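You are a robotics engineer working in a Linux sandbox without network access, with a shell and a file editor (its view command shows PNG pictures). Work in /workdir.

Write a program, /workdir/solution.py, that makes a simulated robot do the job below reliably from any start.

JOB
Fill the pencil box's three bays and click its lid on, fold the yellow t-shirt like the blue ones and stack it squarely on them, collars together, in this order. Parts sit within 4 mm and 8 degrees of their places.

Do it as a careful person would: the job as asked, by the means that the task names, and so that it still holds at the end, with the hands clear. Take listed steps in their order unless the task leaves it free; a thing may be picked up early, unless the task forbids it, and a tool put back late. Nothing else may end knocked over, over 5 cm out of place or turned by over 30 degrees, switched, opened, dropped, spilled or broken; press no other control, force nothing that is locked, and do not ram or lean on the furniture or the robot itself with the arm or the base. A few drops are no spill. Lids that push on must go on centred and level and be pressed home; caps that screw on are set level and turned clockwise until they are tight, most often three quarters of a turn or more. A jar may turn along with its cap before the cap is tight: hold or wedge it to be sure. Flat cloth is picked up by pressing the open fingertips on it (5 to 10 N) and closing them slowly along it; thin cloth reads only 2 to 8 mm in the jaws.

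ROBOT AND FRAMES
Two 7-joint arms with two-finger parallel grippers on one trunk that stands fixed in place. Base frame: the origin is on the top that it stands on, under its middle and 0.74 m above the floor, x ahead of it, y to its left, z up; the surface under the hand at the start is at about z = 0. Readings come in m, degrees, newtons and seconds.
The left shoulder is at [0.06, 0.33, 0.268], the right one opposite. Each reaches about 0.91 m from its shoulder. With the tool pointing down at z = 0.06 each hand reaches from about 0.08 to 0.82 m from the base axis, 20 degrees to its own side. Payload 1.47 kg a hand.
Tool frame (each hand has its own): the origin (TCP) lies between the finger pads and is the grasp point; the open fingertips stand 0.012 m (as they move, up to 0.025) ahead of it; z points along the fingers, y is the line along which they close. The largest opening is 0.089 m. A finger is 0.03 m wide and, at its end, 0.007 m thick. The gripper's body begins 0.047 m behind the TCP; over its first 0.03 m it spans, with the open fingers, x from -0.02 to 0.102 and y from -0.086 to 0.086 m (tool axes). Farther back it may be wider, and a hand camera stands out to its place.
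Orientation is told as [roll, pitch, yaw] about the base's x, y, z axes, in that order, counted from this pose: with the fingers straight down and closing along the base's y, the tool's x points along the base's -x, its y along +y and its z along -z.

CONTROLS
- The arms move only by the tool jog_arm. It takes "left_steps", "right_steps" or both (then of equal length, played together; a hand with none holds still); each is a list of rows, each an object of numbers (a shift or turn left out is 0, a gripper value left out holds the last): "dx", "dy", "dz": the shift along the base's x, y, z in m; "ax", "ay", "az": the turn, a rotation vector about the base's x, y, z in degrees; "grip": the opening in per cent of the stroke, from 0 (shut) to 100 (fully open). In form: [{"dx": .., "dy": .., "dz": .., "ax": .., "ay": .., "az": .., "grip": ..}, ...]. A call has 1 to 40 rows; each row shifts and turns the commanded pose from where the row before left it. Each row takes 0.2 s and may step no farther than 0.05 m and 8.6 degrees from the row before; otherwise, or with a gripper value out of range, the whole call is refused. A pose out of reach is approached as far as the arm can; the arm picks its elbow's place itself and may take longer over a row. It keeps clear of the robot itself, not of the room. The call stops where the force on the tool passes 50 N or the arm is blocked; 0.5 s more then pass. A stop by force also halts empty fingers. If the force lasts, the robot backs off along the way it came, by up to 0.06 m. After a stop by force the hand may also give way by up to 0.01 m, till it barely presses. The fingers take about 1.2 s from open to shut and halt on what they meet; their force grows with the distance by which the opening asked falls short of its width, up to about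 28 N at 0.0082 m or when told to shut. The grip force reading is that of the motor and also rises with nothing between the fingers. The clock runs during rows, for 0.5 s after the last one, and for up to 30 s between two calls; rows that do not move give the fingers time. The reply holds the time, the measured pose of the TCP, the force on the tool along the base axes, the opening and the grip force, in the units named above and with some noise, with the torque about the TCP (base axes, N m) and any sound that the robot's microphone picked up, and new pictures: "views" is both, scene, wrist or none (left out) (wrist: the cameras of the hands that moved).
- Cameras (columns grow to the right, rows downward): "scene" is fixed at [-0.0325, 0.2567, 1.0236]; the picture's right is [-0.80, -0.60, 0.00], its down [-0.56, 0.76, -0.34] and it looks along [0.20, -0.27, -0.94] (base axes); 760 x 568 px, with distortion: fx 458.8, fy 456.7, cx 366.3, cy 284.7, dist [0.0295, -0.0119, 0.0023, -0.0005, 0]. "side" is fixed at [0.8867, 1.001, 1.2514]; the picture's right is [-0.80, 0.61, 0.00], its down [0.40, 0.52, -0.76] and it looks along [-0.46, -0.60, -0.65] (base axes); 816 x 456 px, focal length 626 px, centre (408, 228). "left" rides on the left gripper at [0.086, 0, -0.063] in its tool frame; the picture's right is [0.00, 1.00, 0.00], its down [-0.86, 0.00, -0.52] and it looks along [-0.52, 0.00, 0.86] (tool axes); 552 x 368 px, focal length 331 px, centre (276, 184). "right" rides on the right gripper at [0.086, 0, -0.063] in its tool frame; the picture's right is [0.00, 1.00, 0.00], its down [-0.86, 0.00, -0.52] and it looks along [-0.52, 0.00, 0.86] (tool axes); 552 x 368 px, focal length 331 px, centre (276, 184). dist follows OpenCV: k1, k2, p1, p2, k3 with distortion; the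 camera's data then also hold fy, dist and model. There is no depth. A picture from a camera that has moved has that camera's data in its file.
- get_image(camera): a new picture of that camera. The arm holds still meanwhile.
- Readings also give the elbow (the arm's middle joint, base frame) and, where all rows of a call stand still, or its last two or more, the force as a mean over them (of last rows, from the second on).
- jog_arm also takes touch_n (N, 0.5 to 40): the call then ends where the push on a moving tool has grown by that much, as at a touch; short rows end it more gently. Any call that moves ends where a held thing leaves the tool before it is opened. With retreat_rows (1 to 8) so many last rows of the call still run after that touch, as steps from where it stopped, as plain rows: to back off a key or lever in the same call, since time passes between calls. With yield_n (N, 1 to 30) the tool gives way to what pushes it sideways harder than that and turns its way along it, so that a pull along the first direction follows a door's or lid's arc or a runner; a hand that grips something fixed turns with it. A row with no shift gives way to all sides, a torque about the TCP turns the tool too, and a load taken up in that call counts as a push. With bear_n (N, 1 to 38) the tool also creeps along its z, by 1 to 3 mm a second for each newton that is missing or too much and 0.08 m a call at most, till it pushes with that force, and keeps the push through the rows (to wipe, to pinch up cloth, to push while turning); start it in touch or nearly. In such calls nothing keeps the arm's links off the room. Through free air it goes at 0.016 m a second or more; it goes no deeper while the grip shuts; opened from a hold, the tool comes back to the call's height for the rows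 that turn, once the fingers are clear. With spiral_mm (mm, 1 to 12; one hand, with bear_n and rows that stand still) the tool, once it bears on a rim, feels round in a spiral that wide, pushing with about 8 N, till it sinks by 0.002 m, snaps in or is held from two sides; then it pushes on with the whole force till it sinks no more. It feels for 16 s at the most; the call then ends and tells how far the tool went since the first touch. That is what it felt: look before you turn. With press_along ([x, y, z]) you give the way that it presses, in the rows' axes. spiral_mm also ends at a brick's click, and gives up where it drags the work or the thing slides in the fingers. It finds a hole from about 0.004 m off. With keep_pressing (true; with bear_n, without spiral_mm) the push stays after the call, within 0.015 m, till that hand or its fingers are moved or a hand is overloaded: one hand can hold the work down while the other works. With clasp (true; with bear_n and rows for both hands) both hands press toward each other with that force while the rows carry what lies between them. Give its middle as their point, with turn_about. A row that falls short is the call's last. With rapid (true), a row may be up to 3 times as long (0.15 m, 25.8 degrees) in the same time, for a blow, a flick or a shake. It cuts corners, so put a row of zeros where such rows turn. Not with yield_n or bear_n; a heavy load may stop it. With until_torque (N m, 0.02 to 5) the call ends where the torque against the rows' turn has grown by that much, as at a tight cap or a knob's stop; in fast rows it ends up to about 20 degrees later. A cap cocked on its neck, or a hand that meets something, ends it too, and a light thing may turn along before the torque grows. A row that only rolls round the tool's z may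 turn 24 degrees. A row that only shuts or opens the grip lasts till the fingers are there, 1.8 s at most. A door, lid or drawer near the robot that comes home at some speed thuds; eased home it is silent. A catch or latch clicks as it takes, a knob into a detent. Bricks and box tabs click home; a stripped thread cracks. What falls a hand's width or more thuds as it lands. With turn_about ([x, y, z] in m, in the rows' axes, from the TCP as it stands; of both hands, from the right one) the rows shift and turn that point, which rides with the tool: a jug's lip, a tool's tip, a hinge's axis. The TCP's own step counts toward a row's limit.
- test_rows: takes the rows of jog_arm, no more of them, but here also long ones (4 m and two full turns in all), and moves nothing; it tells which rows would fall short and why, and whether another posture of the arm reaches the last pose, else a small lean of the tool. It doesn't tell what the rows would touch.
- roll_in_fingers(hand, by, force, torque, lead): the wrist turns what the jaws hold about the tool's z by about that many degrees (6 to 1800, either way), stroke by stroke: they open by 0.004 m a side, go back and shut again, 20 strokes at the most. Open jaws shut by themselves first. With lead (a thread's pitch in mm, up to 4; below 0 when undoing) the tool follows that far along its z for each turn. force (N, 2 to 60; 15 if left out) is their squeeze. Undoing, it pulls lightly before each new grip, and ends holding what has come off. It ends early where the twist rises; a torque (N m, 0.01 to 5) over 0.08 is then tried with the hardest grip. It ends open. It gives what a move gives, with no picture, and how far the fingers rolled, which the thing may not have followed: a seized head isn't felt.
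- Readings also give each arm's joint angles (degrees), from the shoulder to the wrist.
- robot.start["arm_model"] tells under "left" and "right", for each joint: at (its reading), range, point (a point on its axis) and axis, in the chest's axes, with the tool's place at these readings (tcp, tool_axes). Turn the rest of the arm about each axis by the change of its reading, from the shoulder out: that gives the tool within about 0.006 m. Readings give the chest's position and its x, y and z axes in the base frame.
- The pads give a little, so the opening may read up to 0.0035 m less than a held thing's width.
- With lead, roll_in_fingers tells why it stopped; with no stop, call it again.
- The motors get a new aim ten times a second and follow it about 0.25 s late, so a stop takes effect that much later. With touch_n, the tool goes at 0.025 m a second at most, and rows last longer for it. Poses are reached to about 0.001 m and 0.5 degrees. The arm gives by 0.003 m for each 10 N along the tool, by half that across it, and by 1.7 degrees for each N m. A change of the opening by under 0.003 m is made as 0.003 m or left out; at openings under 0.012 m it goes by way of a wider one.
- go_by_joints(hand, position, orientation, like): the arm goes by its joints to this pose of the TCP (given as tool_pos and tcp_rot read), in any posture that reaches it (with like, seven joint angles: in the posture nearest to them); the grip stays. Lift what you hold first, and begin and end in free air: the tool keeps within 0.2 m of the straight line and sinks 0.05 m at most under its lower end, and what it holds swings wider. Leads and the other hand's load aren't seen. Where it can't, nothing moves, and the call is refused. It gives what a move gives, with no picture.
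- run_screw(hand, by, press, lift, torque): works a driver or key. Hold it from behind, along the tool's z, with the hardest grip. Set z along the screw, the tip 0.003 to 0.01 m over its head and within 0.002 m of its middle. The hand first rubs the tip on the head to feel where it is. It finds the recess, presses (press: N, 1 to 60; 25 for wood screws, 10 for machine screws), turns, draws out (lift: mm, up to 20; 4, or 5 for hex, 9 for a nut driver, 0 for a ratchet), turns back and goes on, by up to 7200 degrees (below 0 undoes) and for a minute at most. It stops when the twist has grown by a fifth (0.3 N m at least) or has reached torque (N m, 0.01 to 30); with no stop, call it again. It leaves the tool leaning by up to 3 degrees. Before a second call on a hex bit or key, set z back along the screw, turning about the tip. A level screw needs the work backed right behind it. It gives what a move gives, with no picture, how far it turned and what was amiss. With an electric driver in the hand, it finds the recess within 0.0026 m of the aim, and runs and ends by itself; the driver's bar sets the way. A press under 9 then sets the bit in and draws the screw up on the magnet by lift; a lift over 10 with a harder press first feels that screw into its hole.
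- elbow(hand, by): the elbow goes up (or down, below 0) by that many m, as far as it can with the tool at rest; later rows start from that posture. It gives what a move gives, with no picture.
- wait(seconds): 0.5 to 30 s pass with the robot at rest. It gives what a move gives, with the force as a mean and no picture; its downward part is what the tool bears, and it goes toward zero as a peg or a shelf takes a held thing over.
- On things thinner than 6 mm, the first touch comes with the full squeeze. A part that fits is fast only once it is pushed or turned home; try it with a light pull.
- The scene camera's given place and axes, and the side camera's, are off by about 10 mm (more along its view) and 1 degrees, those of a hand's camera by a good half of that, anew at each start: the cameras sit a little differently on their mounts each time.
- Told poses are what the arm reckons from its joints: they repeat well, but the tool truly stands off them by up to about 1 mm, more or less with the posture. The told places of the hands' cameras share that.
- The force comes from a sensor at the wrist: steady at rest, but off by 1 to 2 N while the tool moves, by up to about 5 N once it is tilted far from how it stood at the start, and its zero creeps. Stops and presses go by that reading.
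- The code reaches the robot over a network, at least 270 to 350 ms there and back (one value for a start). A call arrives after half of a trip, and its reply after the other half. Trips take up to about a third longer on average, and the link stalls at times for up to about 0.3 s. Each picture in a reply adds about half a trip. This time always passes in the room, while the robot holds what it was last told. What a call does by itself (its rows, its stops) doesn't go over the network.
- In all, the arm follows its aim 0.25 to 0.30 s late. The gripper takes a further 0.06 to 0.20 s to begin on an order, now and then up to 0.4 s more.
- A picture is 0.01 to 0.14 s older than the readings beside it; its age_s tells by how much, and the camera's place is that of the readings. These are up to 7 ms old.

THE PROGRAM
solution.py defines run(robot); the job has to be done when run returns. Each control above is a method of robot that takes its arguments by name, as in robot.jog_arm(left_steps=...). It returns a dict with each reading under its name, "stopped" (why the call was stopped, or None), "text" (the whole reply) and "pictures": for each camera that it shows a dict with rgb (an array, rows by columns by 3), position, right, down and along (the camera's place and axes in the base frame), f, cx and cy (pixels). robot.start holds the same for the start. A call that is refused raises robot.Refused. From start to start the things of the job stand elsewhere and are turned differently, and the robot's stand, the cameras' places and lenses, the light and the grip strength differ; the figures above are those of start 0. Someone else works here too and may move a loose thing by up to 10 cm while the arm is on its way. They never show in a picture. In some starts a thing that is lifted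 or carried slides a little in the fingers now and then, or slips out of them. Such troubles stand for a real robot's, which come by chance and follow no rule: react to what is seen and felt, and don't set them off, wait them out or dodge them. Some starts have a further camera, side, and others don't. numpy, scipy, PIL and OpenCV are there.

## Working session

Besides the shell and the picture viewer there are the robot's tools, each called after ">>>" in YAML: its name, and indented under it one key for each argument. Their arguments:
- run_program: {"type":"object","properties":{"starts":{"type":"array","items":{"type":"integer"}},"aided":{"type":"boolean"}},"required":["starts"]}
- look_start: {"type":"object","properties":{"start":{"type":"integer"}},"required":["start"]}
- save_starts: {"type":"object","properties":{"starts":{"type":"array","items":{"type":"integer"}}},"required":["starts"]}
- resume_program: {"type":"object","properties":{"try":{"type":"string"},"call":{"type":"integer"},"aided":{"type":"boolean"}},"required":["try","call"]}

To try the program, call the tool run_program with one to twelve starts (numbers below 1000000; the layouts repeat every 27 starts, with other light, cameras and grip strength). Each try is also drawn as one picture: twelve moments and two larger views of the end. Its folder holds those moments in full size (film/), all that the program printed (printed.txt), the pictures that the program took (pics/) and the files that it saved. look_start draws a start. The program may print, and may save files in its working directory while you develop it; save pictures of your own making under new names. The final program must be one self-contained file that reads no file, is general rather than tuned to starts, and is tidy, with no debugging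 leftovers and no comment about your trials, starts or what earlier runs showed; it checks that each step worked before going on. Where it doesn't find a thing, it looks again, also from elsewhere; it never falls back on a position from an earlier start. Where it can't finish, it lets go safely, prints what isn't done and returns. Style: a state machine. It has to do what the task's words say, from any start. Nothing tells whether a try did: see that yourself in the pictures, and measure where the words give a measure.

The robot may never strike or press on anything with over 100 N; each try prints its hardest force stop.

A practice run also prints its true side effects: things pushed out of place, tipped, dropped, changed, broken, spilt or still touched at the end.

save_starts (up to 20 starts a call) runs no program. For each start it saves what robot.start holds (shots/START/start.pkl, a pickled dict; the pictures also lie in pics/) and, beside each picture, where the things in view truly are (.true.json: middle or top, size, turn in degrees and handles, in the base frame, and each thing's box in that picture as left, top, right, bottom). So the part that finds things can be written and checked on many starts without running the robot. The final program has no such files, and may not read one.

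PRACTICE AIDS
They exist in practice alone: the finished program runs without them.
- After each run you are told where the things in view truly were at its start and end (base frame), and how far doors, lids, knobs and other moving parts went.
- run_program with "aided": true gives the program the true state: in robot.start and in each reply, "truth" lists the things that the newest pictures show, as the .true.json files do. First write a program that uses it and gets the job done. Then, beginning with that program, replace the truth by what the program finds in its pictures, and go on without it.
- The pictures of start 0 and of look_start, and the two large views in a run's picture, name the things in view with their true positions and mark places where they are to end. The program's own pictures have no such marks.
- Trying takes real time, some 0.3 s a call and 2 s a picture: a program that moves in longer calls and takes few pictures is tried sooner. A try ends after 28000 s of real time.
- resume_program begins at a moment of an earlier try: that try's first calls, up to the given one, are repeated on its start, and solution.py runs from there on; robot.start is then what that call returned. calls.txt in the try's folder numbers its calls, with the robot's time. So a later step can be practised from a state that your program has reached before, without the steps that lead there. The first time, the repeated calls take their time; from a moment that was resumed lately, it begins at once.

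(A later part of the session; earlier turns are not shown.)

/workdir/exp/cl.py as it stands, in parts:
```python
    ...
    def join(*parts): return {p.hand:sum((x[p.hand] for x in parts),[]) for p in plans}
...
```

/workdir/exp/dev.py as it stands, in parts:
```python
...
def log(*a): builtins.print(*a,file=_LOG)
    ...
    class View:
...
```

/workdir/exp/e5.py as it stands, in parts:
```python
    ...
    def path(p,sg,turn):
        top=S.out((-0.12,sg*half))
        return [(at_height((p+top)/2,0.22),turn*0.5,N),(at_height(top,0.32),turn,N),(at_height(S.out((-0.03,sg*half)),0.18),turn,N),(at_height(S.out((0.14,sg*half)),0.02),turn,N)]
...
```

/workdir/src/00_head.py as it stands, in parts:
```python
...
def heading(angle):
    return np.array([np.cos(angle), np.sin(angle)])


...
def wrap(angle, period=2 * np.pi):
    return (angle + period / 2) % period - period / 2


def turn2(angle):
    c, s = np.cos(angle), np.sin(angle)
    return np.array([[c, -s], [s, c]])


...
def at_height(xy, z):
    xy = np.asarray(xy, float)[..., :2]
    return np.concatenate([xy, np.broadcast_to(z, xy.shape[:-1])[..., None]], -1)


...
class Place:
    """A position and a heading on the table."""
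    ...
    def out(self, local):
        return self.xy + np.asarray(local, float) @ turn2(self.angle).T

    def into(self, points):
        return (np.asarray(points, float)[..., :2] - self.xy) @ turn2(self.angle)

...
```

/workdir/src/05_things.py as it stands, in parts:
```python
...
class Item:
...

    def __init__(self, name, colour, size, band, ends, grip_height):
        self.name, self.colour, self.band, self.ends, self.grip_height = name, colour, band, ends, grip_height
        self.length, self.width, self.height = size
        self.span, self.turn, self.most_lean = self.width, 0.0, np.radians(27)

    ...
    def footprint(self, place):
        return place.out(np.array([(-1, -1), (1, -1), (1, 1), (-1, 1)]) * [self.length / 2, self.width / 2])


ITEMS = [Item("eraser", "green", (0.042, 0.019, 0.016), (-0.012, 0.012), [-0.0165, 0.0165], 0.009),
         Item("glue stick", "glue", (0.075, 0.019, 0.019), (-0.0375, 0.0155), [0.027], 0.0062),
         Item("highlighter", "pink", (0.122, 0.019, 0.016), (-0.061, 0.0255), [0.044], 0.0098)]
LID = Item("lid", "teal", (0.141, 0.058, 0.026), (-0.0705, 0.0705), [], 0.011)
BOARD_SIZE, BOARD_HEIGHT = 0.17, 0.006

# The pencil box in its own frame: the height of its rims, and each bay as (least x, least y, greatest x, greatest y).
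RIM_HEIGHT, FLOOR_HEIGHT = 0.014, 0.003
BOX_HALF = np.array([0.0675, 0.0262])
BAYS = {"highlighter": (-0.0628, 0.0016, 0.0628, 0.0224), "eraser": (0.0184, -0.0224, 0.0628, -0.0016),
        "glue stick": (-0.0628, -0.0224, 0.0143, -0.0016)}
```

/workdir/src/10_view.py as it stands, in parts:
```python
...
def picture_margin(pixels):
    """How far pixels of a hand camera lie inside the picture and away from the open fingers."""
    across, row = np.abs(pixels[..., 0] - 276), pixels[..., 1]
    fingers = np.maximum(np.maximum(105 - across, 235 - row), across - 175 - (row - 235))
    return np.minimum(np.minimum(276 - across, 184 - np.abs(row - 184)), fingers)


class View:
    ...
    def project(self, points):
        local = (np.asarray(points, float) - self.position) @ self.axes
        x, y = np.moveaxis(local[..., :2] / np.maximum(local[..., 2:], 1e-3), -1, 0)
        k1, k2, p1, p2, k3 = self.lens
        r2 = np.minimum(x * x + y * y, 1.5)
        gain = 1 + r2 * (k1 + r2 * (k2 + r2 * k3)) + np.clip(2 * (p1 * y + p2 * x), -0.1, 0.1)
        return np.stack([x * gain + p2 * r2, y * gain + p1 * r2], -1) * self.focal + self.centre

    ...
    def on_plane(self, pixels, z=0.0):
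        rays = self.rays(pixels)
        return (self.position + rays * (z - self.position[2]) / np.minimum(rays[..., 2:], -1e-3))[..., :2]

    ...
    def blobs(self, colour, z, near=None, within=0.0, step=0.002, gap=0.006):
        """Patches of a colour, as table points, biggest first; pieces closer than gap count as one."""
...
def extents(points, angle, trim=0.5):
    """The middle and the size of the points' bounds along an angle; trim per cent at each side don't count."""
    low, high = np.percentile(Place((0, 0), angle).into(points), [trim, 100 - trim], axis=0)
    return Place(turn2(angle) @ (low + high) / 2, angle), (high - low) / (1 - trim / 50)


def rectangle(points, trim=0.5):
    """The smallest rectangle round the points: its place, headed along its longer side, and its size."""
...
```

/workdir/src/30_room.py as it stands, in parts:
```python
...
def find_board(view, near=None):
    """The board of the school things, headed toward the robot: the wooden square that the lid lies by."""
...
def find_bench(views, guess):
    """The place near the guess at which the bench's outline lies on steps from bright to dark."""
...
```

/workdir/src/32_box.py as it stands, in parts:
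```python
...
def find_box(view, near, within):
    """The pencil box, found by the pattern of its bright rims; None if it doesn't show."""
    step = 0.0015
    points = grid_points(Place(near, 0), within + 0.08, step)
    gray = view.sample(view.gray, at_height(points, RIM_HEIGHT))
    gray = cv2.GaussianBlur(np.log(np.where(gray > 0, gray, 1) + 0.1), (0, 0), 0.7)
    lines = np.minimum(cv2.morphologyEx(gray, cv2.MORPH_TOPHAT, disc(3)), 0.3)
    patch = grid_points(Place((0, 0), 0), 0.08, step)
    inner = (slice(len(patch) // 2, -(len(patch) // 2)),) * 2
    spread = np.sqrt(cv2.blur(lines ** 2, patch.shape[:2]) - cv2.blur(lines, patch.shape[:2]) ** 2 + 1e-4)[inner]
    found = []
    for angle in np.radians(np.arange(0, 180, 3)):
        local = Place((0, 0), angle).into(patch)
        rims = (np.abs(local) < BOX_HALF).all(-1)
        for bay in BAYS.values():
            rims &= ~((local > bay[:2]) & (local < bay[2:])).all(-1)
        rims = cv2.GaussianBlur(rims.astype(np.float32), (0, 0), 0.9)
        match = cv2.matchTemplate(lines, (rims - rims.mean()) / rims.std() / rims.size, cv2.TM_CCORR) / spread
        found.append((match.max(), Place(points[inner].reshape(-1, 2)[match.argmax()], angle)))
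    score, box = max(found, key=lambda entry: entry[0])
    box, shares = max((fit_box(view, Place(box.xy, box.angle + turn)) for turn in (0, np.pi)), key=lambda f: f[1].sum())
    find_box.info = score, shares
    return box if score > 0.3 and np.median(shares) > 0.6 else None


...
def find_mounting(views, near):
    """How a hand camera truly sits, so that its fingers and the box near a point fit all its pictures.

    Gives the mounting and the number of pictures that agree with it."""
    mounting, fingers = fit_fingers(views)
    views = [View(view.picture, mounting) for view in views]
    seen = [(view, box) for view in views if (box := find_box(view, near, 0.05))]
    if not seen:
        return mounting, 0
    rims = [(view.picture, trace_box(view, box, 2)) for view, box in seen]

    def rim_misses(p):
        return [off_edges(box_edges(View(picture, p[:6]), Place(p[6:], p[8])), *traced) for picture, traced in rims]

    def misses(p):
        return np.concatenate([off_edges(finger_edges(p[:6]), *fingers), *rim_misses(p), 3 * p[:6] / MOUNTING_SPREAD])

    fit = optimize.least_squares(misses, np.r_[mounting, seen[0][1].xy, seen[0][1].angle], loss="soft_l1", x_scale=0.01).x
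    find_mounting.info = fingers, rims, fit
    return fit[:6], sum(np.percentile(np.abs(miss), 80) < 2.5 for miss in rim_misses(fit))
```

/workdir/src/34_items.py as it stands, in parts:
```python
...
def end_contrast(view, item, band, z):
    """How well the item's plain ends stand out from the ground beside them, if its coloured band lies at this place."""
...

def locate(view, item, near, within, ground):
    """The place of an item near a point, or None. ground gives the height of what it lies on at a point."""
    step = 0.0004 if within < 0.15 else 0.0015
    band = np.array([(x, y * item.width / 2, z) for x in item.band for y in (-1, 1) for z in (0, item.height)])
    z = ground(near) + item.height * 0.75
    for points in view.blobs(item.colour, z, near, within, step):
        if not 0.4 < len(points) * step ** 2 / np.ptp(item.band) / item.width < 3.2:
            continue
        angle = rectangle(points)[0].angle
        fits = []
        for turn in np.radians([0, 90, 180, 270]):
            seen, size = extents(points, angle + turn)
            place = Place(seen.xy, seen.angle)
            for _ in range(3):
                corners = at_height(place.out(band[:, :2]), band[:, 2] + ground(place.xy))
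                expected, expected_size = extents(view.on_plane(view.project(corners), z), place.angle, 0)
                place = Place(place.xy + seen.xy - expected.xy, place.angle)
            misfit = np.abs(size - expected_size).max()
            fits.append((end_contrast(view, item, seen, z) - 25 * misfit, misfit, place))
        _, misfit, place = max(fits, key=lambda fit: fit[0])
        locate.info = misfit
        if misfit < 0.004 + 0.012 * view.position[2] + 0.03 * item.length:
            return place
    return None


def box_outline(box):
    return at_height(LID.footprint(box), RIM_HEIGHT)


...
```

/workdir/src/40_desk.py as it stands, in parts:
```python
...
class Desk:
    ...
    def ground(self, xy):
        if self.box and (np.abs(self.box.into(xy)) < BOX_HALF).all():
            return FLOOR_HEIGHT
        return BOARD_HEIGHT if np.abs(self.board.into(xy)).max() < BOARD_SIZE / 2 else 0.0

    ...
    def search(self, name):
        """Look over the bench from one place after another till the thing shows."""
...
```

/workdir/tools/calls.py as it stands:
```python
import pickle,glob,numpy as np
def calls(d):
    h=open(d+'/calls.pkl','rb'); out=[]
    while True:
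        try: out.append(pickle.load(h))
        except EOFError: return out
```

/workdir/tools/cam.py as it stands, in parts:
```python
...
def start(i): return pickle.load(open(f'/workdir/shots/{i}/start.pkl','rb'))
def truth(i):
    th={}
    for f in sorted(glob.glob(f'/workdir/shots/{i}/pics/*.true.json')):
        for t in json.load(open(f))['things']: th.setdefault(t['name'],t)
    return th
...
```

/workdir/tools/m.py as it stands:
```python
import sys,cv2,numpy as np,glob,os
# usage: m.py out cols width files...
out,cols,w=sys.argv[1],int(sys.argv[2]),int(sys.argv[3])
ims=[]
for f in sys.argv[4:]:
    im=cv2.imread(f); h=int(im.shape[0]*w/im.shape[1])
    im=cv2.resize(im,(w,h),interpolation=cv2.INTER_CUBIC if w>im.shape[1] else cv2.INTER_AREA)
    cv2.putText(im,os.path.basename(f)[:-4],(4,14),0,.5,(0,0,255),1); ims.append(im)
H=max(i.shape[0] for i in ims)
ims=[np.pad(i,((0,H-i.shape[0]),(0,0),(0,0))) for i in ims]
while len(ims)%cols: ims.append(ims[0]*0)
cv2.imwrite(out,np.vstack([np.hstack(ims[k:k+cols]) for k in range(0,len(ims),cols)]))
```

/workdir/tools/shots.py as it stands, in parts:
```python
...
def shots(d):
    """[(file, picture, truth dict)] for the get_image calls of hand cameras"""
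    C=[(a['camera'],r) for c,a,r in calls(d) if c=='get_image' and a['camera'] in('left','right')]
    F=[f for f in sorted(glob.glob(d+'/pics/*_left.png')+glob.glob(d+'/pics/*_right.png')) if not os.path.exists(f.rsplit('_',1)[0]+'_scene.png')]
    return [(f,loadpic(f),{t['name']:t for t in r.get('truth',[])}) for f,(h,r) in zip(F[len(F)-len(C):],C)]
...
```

```bash
cd /workdir && cat tools/env.py; cat > /tmp/bn.py <<'E'
import sys,os,glob; sys.path.insert(0,'/workdir/tools')
from cam import start,truth
G={}; exec(''.join(open(f).read() for f in sorted(glob.glob('/workdir/src/[0-8]*.py'))),G); globals().update(G)
for i in range(27):
    S=start(i); T=truth(i); scene=View(S['pictures']['scene'])
    board=find_board(scene)
    if not board: print(i,'no board'); continue
    bench=find_bench([scene],Place(board.out((-0.2,-0.27)),board.angle))
    A=np.radians(135 if wrap(bench.angle)>0 else -135); u=bench.into((0,0))[0]
    tb=Place(-turn2(A)@[0.39+round((u-0.39)/0.05)*0.05,0.365 if A>0 else 0.265],A)
    lid=T['pencil box lid']; tboard=Place(lid['centre'],A).out((0,-0.05))
    b2=Place(bench.xy+tboard-board.xy,bench.angle)
    bl=[(len(b),tb.into(b.mean(0)).round(2).tolist()) for b in scene.blobs('blue',0.04,step=0.004)[:2]]
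    sh=[(len(b),tb.into(b.mean(0)).round(2).tolist()) for b in scene.blobs('shirt',0.03,step=0.004)[:2]]
    print(i,'ang %.1f'%np.degrees(wrap(bench.angle-A)),(bench.into((0,0))-tb.into((0,0))).round(3),(b2.into((0,0))-tb.into((0,0))).round(3),'board',tb.into(tboard).round(3),bl,sh,tb.into(T['yellow t-shirt']['centre']).round(2),'side' in S['pictures'])
E
python3 /tmp/bn.py; grep -h 'AUDIT aim' runs/012*/log.txt | awk 'NR%4==0 || /0.4/' | cut -c1-200 | head -20
```

```text
import runpy,os,sys,time,numpy as np
os.environ.setdefault('START','1'); os.environ['OMP_NUM_THREADS']='1'
sys.path.insert(0,'/workdir/tools')
from mock import Mock
import cam
exec(open('/workdir/solution.py').read())
def world(i):
    global START
    START=i
    return setup(Mock(i%27,globals()))
def show(plans):
    return plans and [(p.hand[0],round(float(p.cost),1),[int(np.degrees(np.arccos(min(1,-a[2,2])))) for _,a in p.poses[2:-1]]) for p in plans]
np.set_printoptions(suppress=True,linewidth=200)
def world2(s):
    rig,T,th=world(s); A=np.radians(135 if T.angle>0 else -135); u=(T.xy@-heading(A))+0.2
    bench=Place(-turn2(A)@[0.39+round((u-0.39)/0.05)*0.05,0.365 if A>0 else 0.265],A)
    u,v=heading(bench.angle),heading(bench.angle+np.pi/2)
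    rig.walls=[(u,u@bench.out((-0.165,0))),(-v,-v@bench.out((0,0.81))),(-u,-u@bench.out((1.33,0)))]
    rig.now['truth']=list(th.values())
    return rig,bench,T,th
0 ang -0.5 [-0.008  0.012] [-0.004  0.004] board [0.2  0.27] [(181, [0.89, 0.21])] [(1687, [0.58, 0.25]), (92, [0.16, 0.25])] [0.57 0.26] True
1 ang 0.0 [-0.003  0.007] [-0.004  0.   ] board [0.2  0.27] [(1789, [0.97, 0.2])] [(1810, [0.56, 0.29]), (79, [0.15, 0.25])] [0.56 0.3 ] True
2 ang -1.0 [-0.005  0.025] [-0.037  0.004] board [0.249 0.271] [(2361, [0.95, 0.17])] [(1699, [0.57, 0.26]), (84, [0.17, 0.24])] [0.61 0.28] True
3 ang 1.2 [-0.013 -0.003] [ 0.003 -0.005] board [0.202 0.263] [(1517, [0.97, 0.24])] [(1768, [0.56, 0.24]), (82, [0.17, 0.25])] [0.55 0.24] True
4 ang 0.0 [ 0.003 -0.002] [ 0. -0.] board [0.2  0.27] [(205, [0.9, 0.24])] [(1748, [0.55, 0.27]), (81, [0.15, 0.26])] [0.55 0.27] True
5 ang -0.8 [-0.003 -0.007] [-0.004  0.005] board [0.2   0.276] [(8, [0.88, 0.12])] [(1736, [0.6, 0.32]), (81, [0.15, 0.28])] [0.59 0.31] True
6 ang 0.3 [0.02  0.018] [0.011 0.002] board [0.2  0.27] [(1640, [0.92, 0.16])] [(1699, [0.55, 0.25]), (88, [0.14, 0.25])] [0.55 0.26] True
7 ang 1.0 [ 0.019 -0.008] [ 0.047 -0.004] board [0.158 0.265] [(2499, [0.93, 0.21])] [(1745, [0.56, 0.34]), (80, [0.14, 0.26])] [0.53 0.33] True
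8 ang -1.0 [ 0.023 -0.011] [0.008 0.001] board [0.212 0.27 ] [] [(1379, [0.56, 0.23]), (79, [0.15, 0.27])] [0.57 0.21] True
9 ang -0.5 [-0.022 -0.009] [-0.008  0.   ] board [0.2  0.27] [(433, [1.04, 0.21]), (8, [0.91, 0.26])] [(1763, [0.59, 0.23]), (78, [0.17, 0.27])] [0.57 0.22] True
10 ang 0.2 [-0.011  0.018] [-0.001  0.001] board [0.216 0.278] [] [(1541, [0.61, 0.3]), (90, [0.18, 0.26])] [0.6  0.31] True
11 ang 0.0 [-0.018  0.027] [-0.008  0.012] board [0.2  0.27] [] [(1670, [0.55, 0.24]), (75, [0.17, 0.24])] [0.55 0.25] True
12 ang 1.0 [ 0.007 -0.015] [-0.001 -0.007] board [0.206 0.275] [(1170, [0.95, 0.26]), (747, [0.93, 0.14])] [(1750, [0.56, 0.35]), (91, [0.45, -0.88])] [0.57 0.34] True
13 ang 0.5 [0.001 0.005] [0.004 0.   ] board [0.2   0.269] [(1822, [0.98, 0.2]), (179, [0.91, 0.1])] [(1739, [0.55, 0.31]), (87, [0.16, 0.26])] [0.55 0.31] True
14 ang -0.8 [ 0.025 -0.006] [0.041 0.   ] board [0.15 0.27] [(1263, [0.92, 0.24])] [(1748, [0.52, 0.23]), (84, [0.12, 0.27])] [0.51 0.23] True
15 ang 0.2 [ 0.025 -0.012] [ 0.009 -0.003] board [0.203 0.268] [] [(1659, [0.58, 0.32]), (88, [0.14, 0.27])] [0.59 0.31] True
16 ang 0.0 [-0.003 -0.014] [-0.  0.] board [0.2  0.27] [(443, [0.89, 0.21])] [(1595, [0.58, 0.24]), (82, [0.16, 0.27])] [0.57 0.22] True
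17 ang 0.0 [-0.013  0.016] [-0.006  0.003] board [0.198 0.279] [(2104, [0.97, 0.17]), (85, [0.9, 0.05])] [(1751, [0.58, 0.32]), (84, [0.16, 0.26])] [0.57 0.33] True
18 ang 1.0 [-0.001 -0.022] [ 0.001 -0.007] board [0.2  0.27] [(2340, [0.95, 0.2])] [(1741, [0.57, 0.31]), (88, [0.16, 0.27])] [0.56 0.29] True
19 ang -1.5 [ 0.012 -0.003] [0.007 0.002] board [0.2  0.27] [(1736, [0.96, 0.2])] [(1793, [0.54, 0.33]), (82, [0.15, 0.26])] [0.55 0.34] True
20 ang 0.5 [-0.009  0.005] [-0.032  0.001] board [0.255 0.274] [(1543, [0.97, 0.17])] [(1740, [0.59, 0.32]), (94, [0.19, 0.26])] [0.6  0.32] True
21 ang 0.5 [ 0.   -0.01] [ 0.016 -0.   ] board [0.155 0.271] [(1269, [0.98, 0.23])] [(1889, [0.52, 0.32]), (81, [0.12, 0.27])] [0.5 0.3] True
22 ang 1.2 [ 0.022 -0.013] [ 0.047 -0.01 ] board [0.15 0.27] [(1252, [0.9, 0.21])] [(1787, [0.55, 0.32]), (77, [0.13, 0.26])] [0.52 0.31] True
23 ang 0.0 [ 0.017 -0.016] [-0.003 -0.   ] board [0.208 0.269] [(2406, [0.92, 0.19])] [(1577, [0.53, 0.3]), (83, [0.14, 0.28])] [0.55 0.29] True
24 ang 0.5 [0.003 0.028] [0.003 0.001] board [0.205 0.27 ] [] [(1710, [0.54, 0.28]), (78, [0.16, 0.23])] [0.53 0.3 ] True
25 ang 0.3 [ 0.014 -0.008] [0.005 0.001] board [0.198 0.267] [(2128, [0.94, 0.19])] [(1673, [0.54, 0.33]), (86, [0.14, 0.27])] [0.56 0.32] True
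26 ang 0.0 [-0.013 -0.003] [-0.004 -0.   ] board [0.2  0.27] [(1505, [0.99, 0.22]), (484, [0.94, 0.11])] [(1656, [0.57, 0.33]), (88, [0.16, 0.26])] [0.56 0.33] True
AUDIT aim None new [-0.0, 0.6, -0.2] old [-0.0, 0.5, -0.2] new-old [0.0, 0.1, -0.0] [0.0, 0.014] [1.0, 1.0, 1.0, 1.0, 1.0, 1.0, 1.0, 1.0, 0.2, 1.0, 1.0, 0.5]
AUDIT aim None new [0.1, 0.6, -0.3] old [0.9, 1.0, -0.3] new-old [-0.8, -0.4, -0.0] [0.0, 0.014] [0.9, 0.0, 0.9, 1.0, 1.0, 0.1, 0.1, 1.0, 1.0, 1.0, 1.0, 1.0]
AUDIT aim None new [0.4, 1.4, -0.4] old [-0.1, 0.9, -0.3] new-old [0.5, 0.5, -0.1] [0.0, 0.014] [0.6, 0.2, 1.0, 1.0, 0.8, 0.1, 0.2, 0.6, 1.0, 0.0, 0.9, 1.0]
AUDIT aim None new [-0.6, 1.3, 0.6] old [-0.4, 0.8, 0.5] new-old [-0.2, 0.4, 0.0] [0.0, 0.014] [0.4, 0.0, 0.2, 0.1, 0.0, 0.0, 0.8, 0.4, 0.0, 0.2, 1.0, 1.0]
AUDIT aim None new [0.6, -1.7, 0.1] old [0.1, -2.0, 0.2] new-old [0.5, 0.4, -0.1] [0.0, 0.014] [1.0, 0.7, 1.0, 1.0, 0.4, 0.0, 0.5, 1.0, 1.0, 1.0, 1.0, 1.0]
AUDIT aim None new [0.1, -0.4, 0.3] old [0.2, -2.0, 0.4] new-old [-0.1, 1.6, -0.1] [0.0, 0.014] [1.0, 1.0, 1.0, 0.0, 1.0, 1.0, 1.0, 0.9, 0.4, 0.2, 1.0, 0.0]
AUDIT aim None new [0.5, -0.3, 0.2] old [0.6, -0.6, 0.2] new-old [-0.1, 0.3, -0.0] [0.0, 0.014] [1.0, 0.0, 1.0, 1.0, 0.8, 0.0, 0.6, 0.9, 0.0, 0.3, 1.0, 0.4]
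AUDIT aim None new [0.2, 1.4, -0.1] old [0.3, 0.7, 0.1] new-old [-0.1, 0.7, -0.1] [0.0, 0.014] [1.0, 1.0, 1.0, 1.0, 0.0, 0.1, 0.6, 1.0, 1.0, 1.0, 1.0, 1.0]
AUDIT aim None new [0.5, 0.8, 0.0] old [0.5, 0.2, 0.2] new-old [0.1, 0.6, -0.2] [0.0, 0.014] [1.0, 0.0, 1.0, 1.0, 0.9, 0.0, 0.8, 0.4, 0.2, 0.0, 1.0, 0.3]
AUDIT aim None new [-0.9, 1.0, -0.0] old [-1.4, 1.0, 0.3] new-old [0.5, -0.0, -0.4] [0.0, 0.014] [0.6, 0.0, 0.5, 1.0, 0.9, 0.0, 0.6, 0.3, 0.0, 0.2, 1.0, 0.9]
AUDIT aim None new [-0.0, -1.1, -0.1] old [-0.0, -1.1, 0.0] new-old [-0.0, -0.0, -0.2] [0.0, 0.014] [0.9, 1.0, 1.0, 1.0, 0.1, 0.0, 0.3, 1.0, 1.0, 1.0, 1.0, 1.0]
AUDIT aim None new [0.5, -1.1, 0.1] old [0.2, -1.2, 0.1] new-old [0.3, 0.1, -0.0] [0.0, 0.014] [1.0, 0.0, 1.0, 1.0, 1.0, 0.0, 0.9, 1.0, 0.7, 0.1, 1.0, 0.8]
AUDIT aim None new [0.0, -0.7, -0.1] old [-0.1, -1.2, -0.1] new-old [0.1, 0.5, -0.0] [0.0, 0.014] [1.0, 0.0, 0.0, 1.0, 0.8, 0.0, 0.8, 0.8, 0.0, 0.3, 1.0, 0.7]
AUDIT aim None new [-1.4, 1.4, 0.5] old [-1.5, 0.9, 0.3] new-old [0.0, 0.4, 0.3] [0.0, 0.014] [0.1, 1.0, 0.5, 0.0, 0.6, 1.0, 0.6, 0.0, 0.0, 0.0, 0.0, 0.0]
AUDIT aim None new [-1.6, 1.2, 0.2] old [-1.5, 1.0, 0.3] new-old [-0.1, 0.2, -0.0] [0.0, 0.014] [1.0, 1.0, 1.0, 1.0, 0.2, 0.1, 0.8, 1.0, 1.0, 1.0, 1.0, 1.0]
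AUDIT aim None new [-0.7, 0.4, 0.4] old [-0.9, 0.3, 0.4] new-old [0.2, 0.1, -0.0] [0.0, 0.014] [1.0, 0.0, 1.0, 1.0, 1.0, 0.0, 0.9, 1.0, 0.9, 0.1, 1.0, 0.4]
AUDIT aim None new [-0.4, 0.9, -0.3] old [-1.0, 0.8, -0.4] new-old [0.5, 0.1, 0.0] [0.0, 0.014] [0.6, 0.0, 0.9, 1.0, 0.9, 0.0, 0.5, 1.0, 0.0, 0.2, 1.0, 0.5]
AUDIT aim None new [-1.5, 0.7, -0.5] old [-0.3, 1.7, -0.4] new-old [-1.2, -1.0, -0.2] [0.0, 0.014] [0.9, 0.0, 1.0, 1.0, 0.0, 0.0, 0.0, 1.0, 1.0, 1.0, 1.0, 1.0]
AUDIT aim None new [-1.4, 1.8, -0.4] old [-0.1, 1.5, -0.3] new-old [-1.3, 0.3, -0.0] [0.0, 0.014] [1.0, 0.0, 1.0, 1.0, 1.0, 0.0, 0.8, 0.8, 0.0, 0.2, 1.0, 0.2]
AUDIT aim None new [-1.1, 2.2, 0.1] old [0.2, 1.6, -0.0] new-old [-1.2, 0.6, 0.1] [0.0, 0.014] [1.0, 0.0, 0.0, 1.0, 0.8, 0.0, 0.5, 0.7, 0.0, 0.2, 1.0, 0.5]
```

```bash
cd /workdir && python3 - <<'E'
import sys,glob,os,re; sys.path.insert(0,'/workdir/tools')
from calls import calls
import numpy as np
for d in sorted(glob.glob('runs/021*')):
    C=calls(d); out=[]
    for n,(c,a,r) in enumerate(C):
        if a.get('bear_n')==7:
            hs=[h for h in('left','right') if h+'_steps' in a]
            out.append('/'.join('%d>%d'%(r[h+'_gripper_width']*1e4,C[n+1][2][h+'_gripper_width']*1e4) for h in hs))
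    print(d[-7:],'  '.join(out))
E
grep -h 'SIDE\|COLLAR\|SHOULDERS\|FLAP' runs/021_start{4,0,13,26}/log.txt | sed -e 's/array//g' -e 's/\([0-9]\.[0-9][0-9][0-9]\)[0-9]*/\1/g'; grep -h 'HALF' runs/021_start*/log.txt | sed -e 's/array//g' -e 's/\([0-9]\.[0-9][0-9][0-9]\)[0-9]*/\1/g'
```

```text
_start0 19>19/19>19  43>40/23>23  56>53/23>23  53>32/32>19  43>40/40>32  43>40
_start1 19>19/19>15  47>43/19>19  43>40/47>43  28>28/28>28  47>31/43>40  43>43
start12 32>28/18>18  23>23/49>46  53>49/49>46  35>35/35>32  32>32/32>32  84>77
start13 23>23/23>23  23>23/36>36  28>28/43>40  59>32/28>23  43>40/36>32  20>20/36>32  43>40
_start2 19>19/28>19  38>35/19>19  67>32/38>19  28>28/28>26  26>26/26>26  38>38
start26 28>28/23>19  16>16/40>40  40>19/40>35  23>23/45>40  23>23/35>35  67>64
_start3 20>20/20>20  47>32/40>40  36>32/40>40  56>32/44>40  47>36/44>20  56>52
_start4 17>17/21>21  23>23/23>23  23>23/21>21  17>17/27>27  36>32/44>23  63>53
_start5 20>20/20>16  49>36/23>23  52>40/49>49  52>49/49>28  32>28/23>20  68>65
_start6 22>19/22>19  37>37/19>19  47>33/33>33  22>22/33>33  44>30/15>4
_start7 16>16/31>31  31>31/47>39  59>51/31>27  27>27/23>23  39>35/20>20  59>55
_start8 19>19/19>19  47>43/25>25  40>37/37>25  37>37/43>43  28>28/25>25  47>43
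COLLAR [([0.312, 0.057]), ([ 0.316, -0.062])] area 0.110 cuffs [([0.308, 0.259]), ([ 0.303, -0.24 ])]
SHOULDERS [0.313 0.317] [ 0.046 -0.008] -1.142
FLAP 2
COLLAR [([0.449, 0.062]), ([ 0.448, -0.038])] area 0.156 cuffs [([0.333, 0.261]), ([ 0.347, -0.246])]
SHOULDERS [0.424 0.422] [-0.007  0.001] 0.502
SIDE (([0.019, 0.144]), ([0.338, 0.233]))
SIDE (([ 0.011, -0.136]), ([ 0.332, -0.235]))
COLLAR [([0.299, 0.048]), ([ 0.302, -0.058])] area 0.099 cuffs [([0.244, 0.238]), ([ 0.29 , -0.234])]
SHOULDERS [0.295 0.304] [0.081 0.018] -3.627
FLAP 2
COLLAR [([0.433, 0.062]), ([ 0.433, -0.039])] area 0.143 cuffs [([0.323, 0.247]), ([ 0.331, -0.237])]
SHOULDERS [0.409 0.405] [-0.008  0.002] 0.111
SIDE (([0.026, 0.137]), ([0.327, 0.219]))
SIDE (([ 0.012, -0.134]), ([ 0.312, -0.225]))
COLLAR [([0.289, 0.049]), ([ 0.298, -0.045])] area 0.098 cuffs [([0.259, 0.242]), ([ 0.317, -0.23 ])]
SHOULDERS [0.286 0.302] [0.069 0.017] -5.300
FLAP 2
COLLAR [([0.414, 0.059]), ([ 0.408, -0.049])] area 0.139 cuffs [([0.329, 0.242]), ([ 0.32 , -0.246])]
SHOULDERS [0.401 0.393] [-0.016  0.004] -0.071
FLAP 4
COLLAR [([0.424, 0.052]), ([ 0.419, -0.047])] area 0.134 cuffs [([0.344, 0.197]), ([ 0.302, -0.205])]
SHOULDERS [0.394 0.396] [-0.021  0.003] 0.042
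SIDE (([0.026, 0.134]), ([0.338, 0.178]))
SIDE (([ 0.038, -0.132]), ([ 0.307, -0.189]))
COLLAR [([0.292, 0.053]), ([ 0.3  , -0.062])] area 0.098 cuffs [([0.239, 0.237]), ([ 0.299, -0.234])]
SHOULDERS [0.289 0.301] [0.086 0.021] -7.658
FLAP 3
COLLAR [([0.438, 0.054]), ([ 0.437, -0.051])] area 0.135 cuffs [([0.366, 0.175]), ([ 0.348, -0.194])]
SHOULDERS [0.414 0.411] [-0.009  0.003] 2.585
SIDE (([0.035, 0.126]), ([0.357, 0.157]))
SIDE (([ 0.02 , -0.133]), ([ 0.332, -0.176]))
HALF False 0.434 [([0.399, 0.088]), ([ 0.386, -0.089])] 0.189 [[0.082, 0.084, 0.088, 0.096], [-0.067, -0.086, -0.095, -0.104]]
HALF False 0.429 [([0.387, 0.09 ]), ([ 0.386, -0.08 ])] 0.184 [[0.072, 0.082, 0.089, 0.101], [-0.085, -0.09, -0.091, -0.093]]
HALF True 0.432 [([0.399, 0.091]), ([ 0.388, -0.09 ])] 0.187 [[0.071, 0.085, 0.096, 0.109], [-0.071, -0.087, -0.094, -0.102]]
HALF False 0.432 [([0.406, 0.079]), ([ 0.393, -0.09 ])] 0.187 [[0.07, 0.088, 0.093, 0.098], [-0.075, -0.087, -0.088, -0.099]]
HALF True 0.430 [([0.397, 0.089]), ([ 0.389, -0.088])] 0.185 [[0.073, 0.086, 0.091, 0.1], [-0.077, -0.088, -0.093, -0.101]]
HALF True 0.434 [([0.399, 0.083]), ([ 0.397, -0.083])] 0.189 [[0.078, 0.083, 0.09, 0.108], [-0.074, -0.081, -0.085, -0.092]]
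HALF True 0.431 [([0.394, 0.094]), ([ 0.392, -0.088])] 0.186 [[0.074, 0.084, 0.089, 0.102], [-0.07, -0.083, -0.09, -0.098]]
HALF True 0.434 [([0.402, 0.089]), ([ 0.398, -0.081])] 0.189 [[0.078, 0.088, 0.092, 0.1], [-0.081, -0.084, -0.085, -0.093]]
HALF True 0.432 [([0.401, 0.078]), ([ 0.4  , -0.076])] 0.187 [[0.065, 0.078, 0.085, 0.089], [-0.067, -0.086, -0.09, -0.093]]
HALF False 0.432 [([0.396, 0.08 ]), ([ 0.401, -0.085])] 0.187 [[0.069, 0.08, 0.086, 0.094], [-0.074, -0.087, -0.092, -0.1]]
HALF True 0.222 [([0.244, 0.219]), ([ 0.097, -0.105])] -0.022 [[0.089, 0.174, 0.149, nan], [-0.088, -0.063, nan, nan]]
HALF False 0.436 [([0.402, 0.086]), ([ 0.391, -0.09 ])] 0.191 [[0.076, 0.089, 0.095, 0.1], [-0.08, -0.091, -0.096, -0.101]]
HALF False 0.431 [([0.396, 0.089]), ([ 0.392, -0.088])] 0.186 [[0.075, 0.082, 0.089, 0.101], [-0.076, -0.085, -0.09, -0.099]]
```

```bash
cd /workdir && cp -r src src_021 && python3 - <<'E'
import re
p='src/05_things.py'; s=open(p).read()
s=s.replace('''    def __init__(self, name, colour, size, band, ends, grip_height):
        self.name, self.colour, self.band, self.ends, self.grip_height = name, colour, band, ends, grip_height
        self.length, self.width, self.height = size
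''','''    def __init__(self, name, colour, size, band, ends, grip_height, rounding=0.001):
        self.name, self.colour, self.band, self.ends, self.grip_height = name, colour, band, ends, grip_height
        (self.length, self.width, self.height), self.rounding = size, rounding
''')
s=s.replace('''[self.length / 2, self.width / 2])

''','''[self.length / 2, self.width / 2])

    def distance(self, place, points):
        return np.linalg.norm(np.maximum(np.abs(place.into(points)) - [self.length / 2, self.width / 2], 0), axis=-1)

    def coloured_outline(self, place, ground, eye):
        """Points round both ends of the coloured stretch, as far as they face the eye."""
        normals = heading(np.radians(np.arange(2.5, 360, 5))).T
        core = np.array([self.width, self.height]) / 2 - self.rounding
        section = np.sign(normals) * core + normals * self.rounding + (0, ground + self.height / 2)
        along, across = place.into(eye)
        facing = (((across, eye[2]) - section) * normals).sum(1) > 0
        points = np.array([(x, *point) for x in self.band
                           for point in section[facing | (abs(x) >= self.length / 2 and along / x > 1)]])
        return at_height(place.out(points[:, :2]), points[:, 2])

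''')
s=s.replace("[0.027], 0.0062)","[0.027], 0.0062, 0.0095)")
open(p,'w').write(s)
p='src/34_items.py'; s=open(p).read()
a=s.index('def locate'); b=s.index('def box_outline')
s=s[:a]+'''def sightings(view, item, near, within, ground):
    """The places near a point at which the picture shows something like the item, biggest first.

    ground gives the height of what the item lies on at a point."""
    step = 0.0004 if within < 0.15 else 0.0015
    z = ground(near) + item.height * 0.75
    for points in view.blobs(item.colour, z, near, within, step):
        if not 0.4 < len(points) * step ** 2 / np.ptp(item.band) / item.width < 3.2:
            continue
        angle = rectangle(points)[0].angle
        fits = []
        for turn in np.radians([0, 90, 180, 270]):
            seen, size = extents(points, angle + turn)
            place = Place(seen.xy, seen.angle)
            for _ in range(3):
                outline = item.coloured_outline(place, ground(place.xy), view.position)
                expected, expected_size = extents(view.on_plane(view.project(outline), z), place.angle, 0)
                place = Place(place.xy + seen.xy - expected.xy, place.angle)
            misfit = np.abs(size - expected_size).max()
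            fits.append((end_contrast(view, item, seen, z) - 25 * misfit, misfit, place))
        _, misfit, place = max(fits, key=lambda fit: fit[0])
        if misfit < 0.004 + 0.012 * view.position[2] + 0.03 * item.length:
            yield place


'''+s[b:]
open(p,'w').write(s)
p='src/32_box.py'; s=open(p).read()
s=s.replace("    find_box.info = score, shares\n","").replace("    find_mounting.info = fingers, rims, fit\n","")
open(p,'w').write(s)
E
grep -h MOUNT runs/012*/log.txt | awk 'NR%2==0' | cut -c1-100
cat > /tmp/loc.py <<'E'
import sys,os,glob,re; sys.path.insert(0,'/workdir/tools')
from shots import *
def load(d):
    G={}; exec(''.join(open(f).read() for f in sorted(glob.glob(f'/workdir/{d}/[0-3]*.py'))),G); return G
O=load('src_021'); N=load('src'); globals().update(N)
NAMES={'eraser':'school eraser','glue stick':'small glue stick','highlighter':'flat highlighter','lid':'pencil box lid'}
res={}
for d in sorted(glob.glob('/workdir/runs/012*')):
    s=int(d.split('start')[-1]); M={}
    for l in open(d+'/log.txt'):
        if l.startswith('MOUNT'): M[l.split()[1]]=np.array(re.search(r'\[(.*?)\]',l).group(1).split(),float)/1e3
    lid=truth(s%27)['pencil box lid']; A=np.radians(lid['yaw']); board=Place(Place(lid['centre'],A).out((0,-0.05)),A)
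    for f,p,T in shots(d):
        h='left' if 'left' in f else 'right'; v=View(p,M[h])
        if v.position[2]>0.26: continue
        for it in ITEMS+[LID]:
            t=T.get(NAMES[it.name])
            if not t or t['foot_top_z'][0]>0.008 or t['tilt']>3 and it.name!='glue stick': continue
            P=Place(t['centre'],np.radians(t['yaw']))
            px=v.project(at_height(it.footprint(P),0.02))
            if picture_margin(px).min()<0 or abs(px[:,0].mean()-276)>45: continue
            g0=0.006 if np.abs(board.into(P.xy)).max()<0.085 else 0.003 if 'pencil box' in T and np.linalg.norm(P.xy-T['pencil box']['centre'][:2])<0.045 else 0
            g=lambda xy:g0
            a=O['locate'](v,it,P.xy,0.13,g); b=next(sightings(v,it,P.xy,0.13,g),None)
            kind='bay' if g0==0.003 else 'hover' if v.position[2]<0.175 else 'look'
            def e(q):
                if not q: return [np.nan]*3
                return [*(q.into(P.xy)*-1e3),np.degrees(wrap(q.angle-P.angle,np.pi))]
            res.setdefault((it.name,kind),[]).append(e(a)+e(b))
            if not b or np.abs(e(b)).max()>3.5: print(f[-32:],it.name,kind,np.round(e(a),1),np.round(e(b),1))
for k,v in sorted(res.items()):
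    v=np.array(v); print(k,len(v),'fail',np.isnan(v[:,[0,3]]).sum(0),'mean',np.nanmean(v,0).round(1),'sd',np.nanstd(v,0).round(1))
E
python3 /tmp/loc.py
```

```text
MOUNT right [-9.  -7.6 -5.2 -2.  -0.8 -2.9] ['left', 'right']
MOUNT right [  2.5  -3.8  -7.6   6.8   5.3 -13.4] ['left', 'right']
MOUNT right [ 4.4  5.  -0.4 -3.9 -6.2 -2.9] ['left', 'right']
MOUNT right [-3.8  4.6 -1.1 -3.3 -0.4  3.6] ['left', 'right']
MOUNT right [  0.1   0.1  -2.5   0.6   1.9 -11. ] ['left', 'right']
MOUNT right [ -0.7   0.9   0.8  -0.3 -10.6  -6. ] ['left', 'right']
MOUNT right [ -1.6 -10.1   0.9  -0.3   1.7  -9. ] ['left', 'right']
MOUNT right [ 0.9 -4.8  2.6 -1.1 -1.4 -6.2] ['left', 'right']
MOUNT right [-7.7  0.9 -9.5  2.3 -5.1  2.9] ['left', 'right']
MOUNT right [ 4.6 -6.3  1.7 -3.9  1.4 16.9] ['left', 'right']
MOUNT right [-0.4  4.2 -5.   2.8  0.3 -0.2] ['left', 'right']
MOUNT right [-15.8  -2.7  -4.7  -1.6  -0.1  10.8] ['left', 'right']
ns/012_start26/pics/291_left.png highlighter bay [ 0.8 -3.5 -0.2] [ 0.8 -3.5 -0.2]
s/012_start27/pics/053_right.png eraser look [nan nan nan] [nan nan nan]
s/012_start27/pics/064_right.png eraser look [nan nan nan] [nan nan nan]
s/012_start27/pics/078_right.png eraser look [nan nan nan] [nan nan nan]
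ns/012_start27/pics/214_left.png glue stick bay [nan nan nan] [nan nan nan]
ns/012_start27/pics/229_left.png highlighter bay [nan nan nan] [nan nan nan]
ns/012_start31/pics/229_left.png highlighter bay [nan nan nan] [nan nan nan]
ns/012_start31/pics/249_left.png glue stick bay [nan nan nan] [nan nan nan]
ns/012_start31/pics/249_left.png highlighter bay [nan nan nan] [nan nan nan]
ns/012_start33/pics/015_left.png eraser look [nan nan nan] [nan nan nan]
ns/012_start33/pics/247_left.png glue stick bay [nan nan nan] [nan nan nan]
s/012_start39/pics/029_right.png glue stick look [nan nan nan] [-2.7  3.8 -1. ]
ns/012_start39/pics/088_left.png highlighter look [nan nan nan] [nan nan nan]
ns/012_start39/pics/238_left.png glue stick bay [nan nan nan] [nan nan nan]
ns/012_start39/pics/238_left.png highlighter bay [nan nan nan] [nan nan nan]
ns/012_start39/pics/253_left.png glue stick bay [nan nan nan] [nan nan nan]
ns/012_start39/pics/253_left.png highlighter bay [nan nan nan] [nan nan nan]
ns/012_start40/pics/215_left.png highlighter bay [nan nan nan] [nan nan nan]
ns/012_start40/pics/236_left.png glue stick bay [nan nan nan] [nan nan nan]
ns/012_start40/pics/236_left.png highlighter bay [nan nan nan] [nan nan nan]
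s/012_start42/pics/052_right.png eraser look [nan nan nan] [nan nan nan]
s/012_start42/pics/066_right.png eraser look [nan nan nan] [nan nan nan]
s/012_start42/pics/079_right.png eraser look [nan nan nan] [nan nan nan]
ns/012_start42/pics/225_left.png glue stick bay [nan nan nan] [nan nan nan]
ns/012_start42/pics/225_left.png highlighter bay [nan nan nan] [nan nan nan]
ns/012_start42/pics/239_left.png highlighter bay [nan nan nan] [nan nan nan]
ns/012_start44/pics/209_left.png glue stick bay [nan nan nan] [nan nan nan]
ns/012_start44/pics/225_left.png glue stick bay [nan nan nan] [nan nan nan]
ns/012_start44/pics/225_left.png highlighter bay [nan nan nan] [nan nan nan]
s/012_start45/pics/099_right.png eraser hover [nan nan nan] [-3.7  1.1  0. ]
ns/012_start45/pics/229_left.png glue stick bay [nan nan nan] [nan nan nan]
ns/012_start45/pics/249_left.png eraser hover [nan nan nan] [nan nan nan]
ns/012_start45/pics/249_left.png highlighter bay [nan nan nan] [nan nan nan]
ns/012_start48/pics/210_left.png highlighter bay [nan nan nan] [nan nan nan]
ns/012_start48/pics/224_left.png glue stick bay [nan nan nan] [nan nan nan]
ns/012_start48/pics/224_left.png highlighter bay [nan nan nan] [nan nan nan]
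ns/012_start50/pics/172_left.png eraser hover [ -3.2  -0.5 -11.3] [  3.2   0.6 -11.3]
ns/012_start50/pics/195_left.png glue stick bay [nan nan nan] [nan nan nan]
ns/012_start50/pics/195_left.png highlighter bay [nan nan nan] [nan nan nan]
ns/012_start50/pics/209_left.png highlighter bay [nan nan nan] [nan nan nan]
s/012_start51/pics/126_right.png eraser look [nan nan nan] [nan nan nan]
ns/012_start51/pics/214_left.png highlighter bay [nan nan nan] [nan nan nan]
('eraser', 'bay') 4 fail [0 0] mean [-0.9  0.  -0.4 -0.3  0.2 -0.4] sd [0.5 0.7 0.7 0.4 0.8 0.7]
('eraser', 'hover') 24 fail [22  1] mean [-4.6  0.4 -5.6 -0.1 -0.3 -0.2] sd [1.4 0.9 5.6 1.6 1.2 2.4]
('eraser', 'look') 50 fail [9 8] mean [ 0.3  0.2 -0.   0.3  0.2 -0.1] sd [1.6 1.  0.6 1.1 1.  0.6]
('glue stick', 'bay') 43 fail [13 12] mean [-0.1  0.8 -0.2  0.   0.5 -0.1] sd [0.6 0.7 0.5 0.5 0.8 0.5]
('glue stick', 'hover') 11 fail [3 0] mean [-0.1  0.5  0.7 -0.5  0.1  0.7] sd [1.4 1.2 0.9 1.4 1.4 0.7]
('glue stick', 'look') 22 fail [1 0] mean [-1.  -0.4  0.2 -0.8 -0.2  0.1] sd [1.8 1.2 0.4 1.2 1.4 0.4]
('highlighter', 'bay') 45 fail [16 16] mean [ 0.2 -0.  -0.1  0.2 -0.  -0.1] sd [0.5 1.1 0.4 0.5 1.  0.4]
('highlighter', 'hover') 9 fail [0 0] mean [-0.9  0.3 -0.1  0.1  0.4 -0.1] sd [1.1 0.9 0.3 1.3 0.9 0.3]
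('highlighter', 'look') 19 fail [1 1] mean [-0.   0.2 -0.   0.1  0.2 -0. ] sd [0.9 0.9 0.3 0.8 0.9 0.3]
('lid', 'bay') 11 fail [0 0] mean [ 0.3  0.1 -0.1  0.   0.2 -0.1] sd [0.7 1.8 0.6 0.7 1.9 0.6]
('lid', 'hover') 9 fail [0 0] mean [ 0.1 -0.6  0.   0.6 -0.2  0. ] sd [0.9 0.9 0.3 0.7 1.1 0.3]
('lid', 'look') 14 fail [0 0] mean [ 0.2 -0.4 -0.1  0.4 -0.4 -0.1] sd [0.9 0.8 0.2 0.9 0.8 0.2]
```

```bash
cd /workdir && rm -f view/a.png && python3 tools/m.py view/a.png 4 450 runs/012_start27/pics/053_right.png runs/012_start51/pics/126_right.png runs/012_start39/pics/088_left.png runs/012_start45/pics/249_left.png runs/012_start26/pics/291_left.png runs/012_start42/pics/052_right.png runs/012_start33/pics/015_left.png runs/012_start50/pics/172_left.png; grep -n 'SETBACK\|AUDIT' runs/012_start26/log.txt | tail -8 | cut -c1-150; ls runs/012_start26/pics/*.png | tail -14 | xargs -n1 basename | tr '\n' ' '
```

```text
189:AUDIT in eraser new [-1.0, -0.2, -1.0] old [0.4, -0.3, -1.5] new-old [1.4, -0.1, 0.5] [0.004, 0.02]
190:AUDIT in glue stick new [-0.1, 1.4, 0.3] old [-0.3, 1.5, 0.5] new-old [0.2, -0.1, -0.2] [0.002, 0.025]
191:AUDIT in highlighter new [0.2, -0.3, -0.5] old [-0.3, 0.2, -0.5] new-old [-0.5, 0.4, 0.0] [0.004, 0.02]
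204:AUDIT hover lid new [2.0, 1.4, 0.2] old [1.2, 1.0, -0.2] new-old [-0.8, -0.4, 0.5] [0.006, 0.032]
217:AUDIT aim None new [-0.6, 1.3, 0.6] old [-0.4, 0.8, 0.5] new-old [-0.2, 0.4, 0.0] [0.0, 0.014] [0.4, 0.0, 0.2, 0.1, 0.0, 0.0, 0.8, 0.4, 0.0, 0.2, 
219:SETBACK the lid did not go into its place
250:SETBACK no clear view of the pencil box
278:SETBACK no clear view of the pencil box
250_left.png 253_left.png 256_left.png 259_left.png 263_left.png 266_left.png 269_left.png 272_left.png 275_left.png 279_left.png 282_left.png 285_left.png 288_left.png 291_left.png 
```

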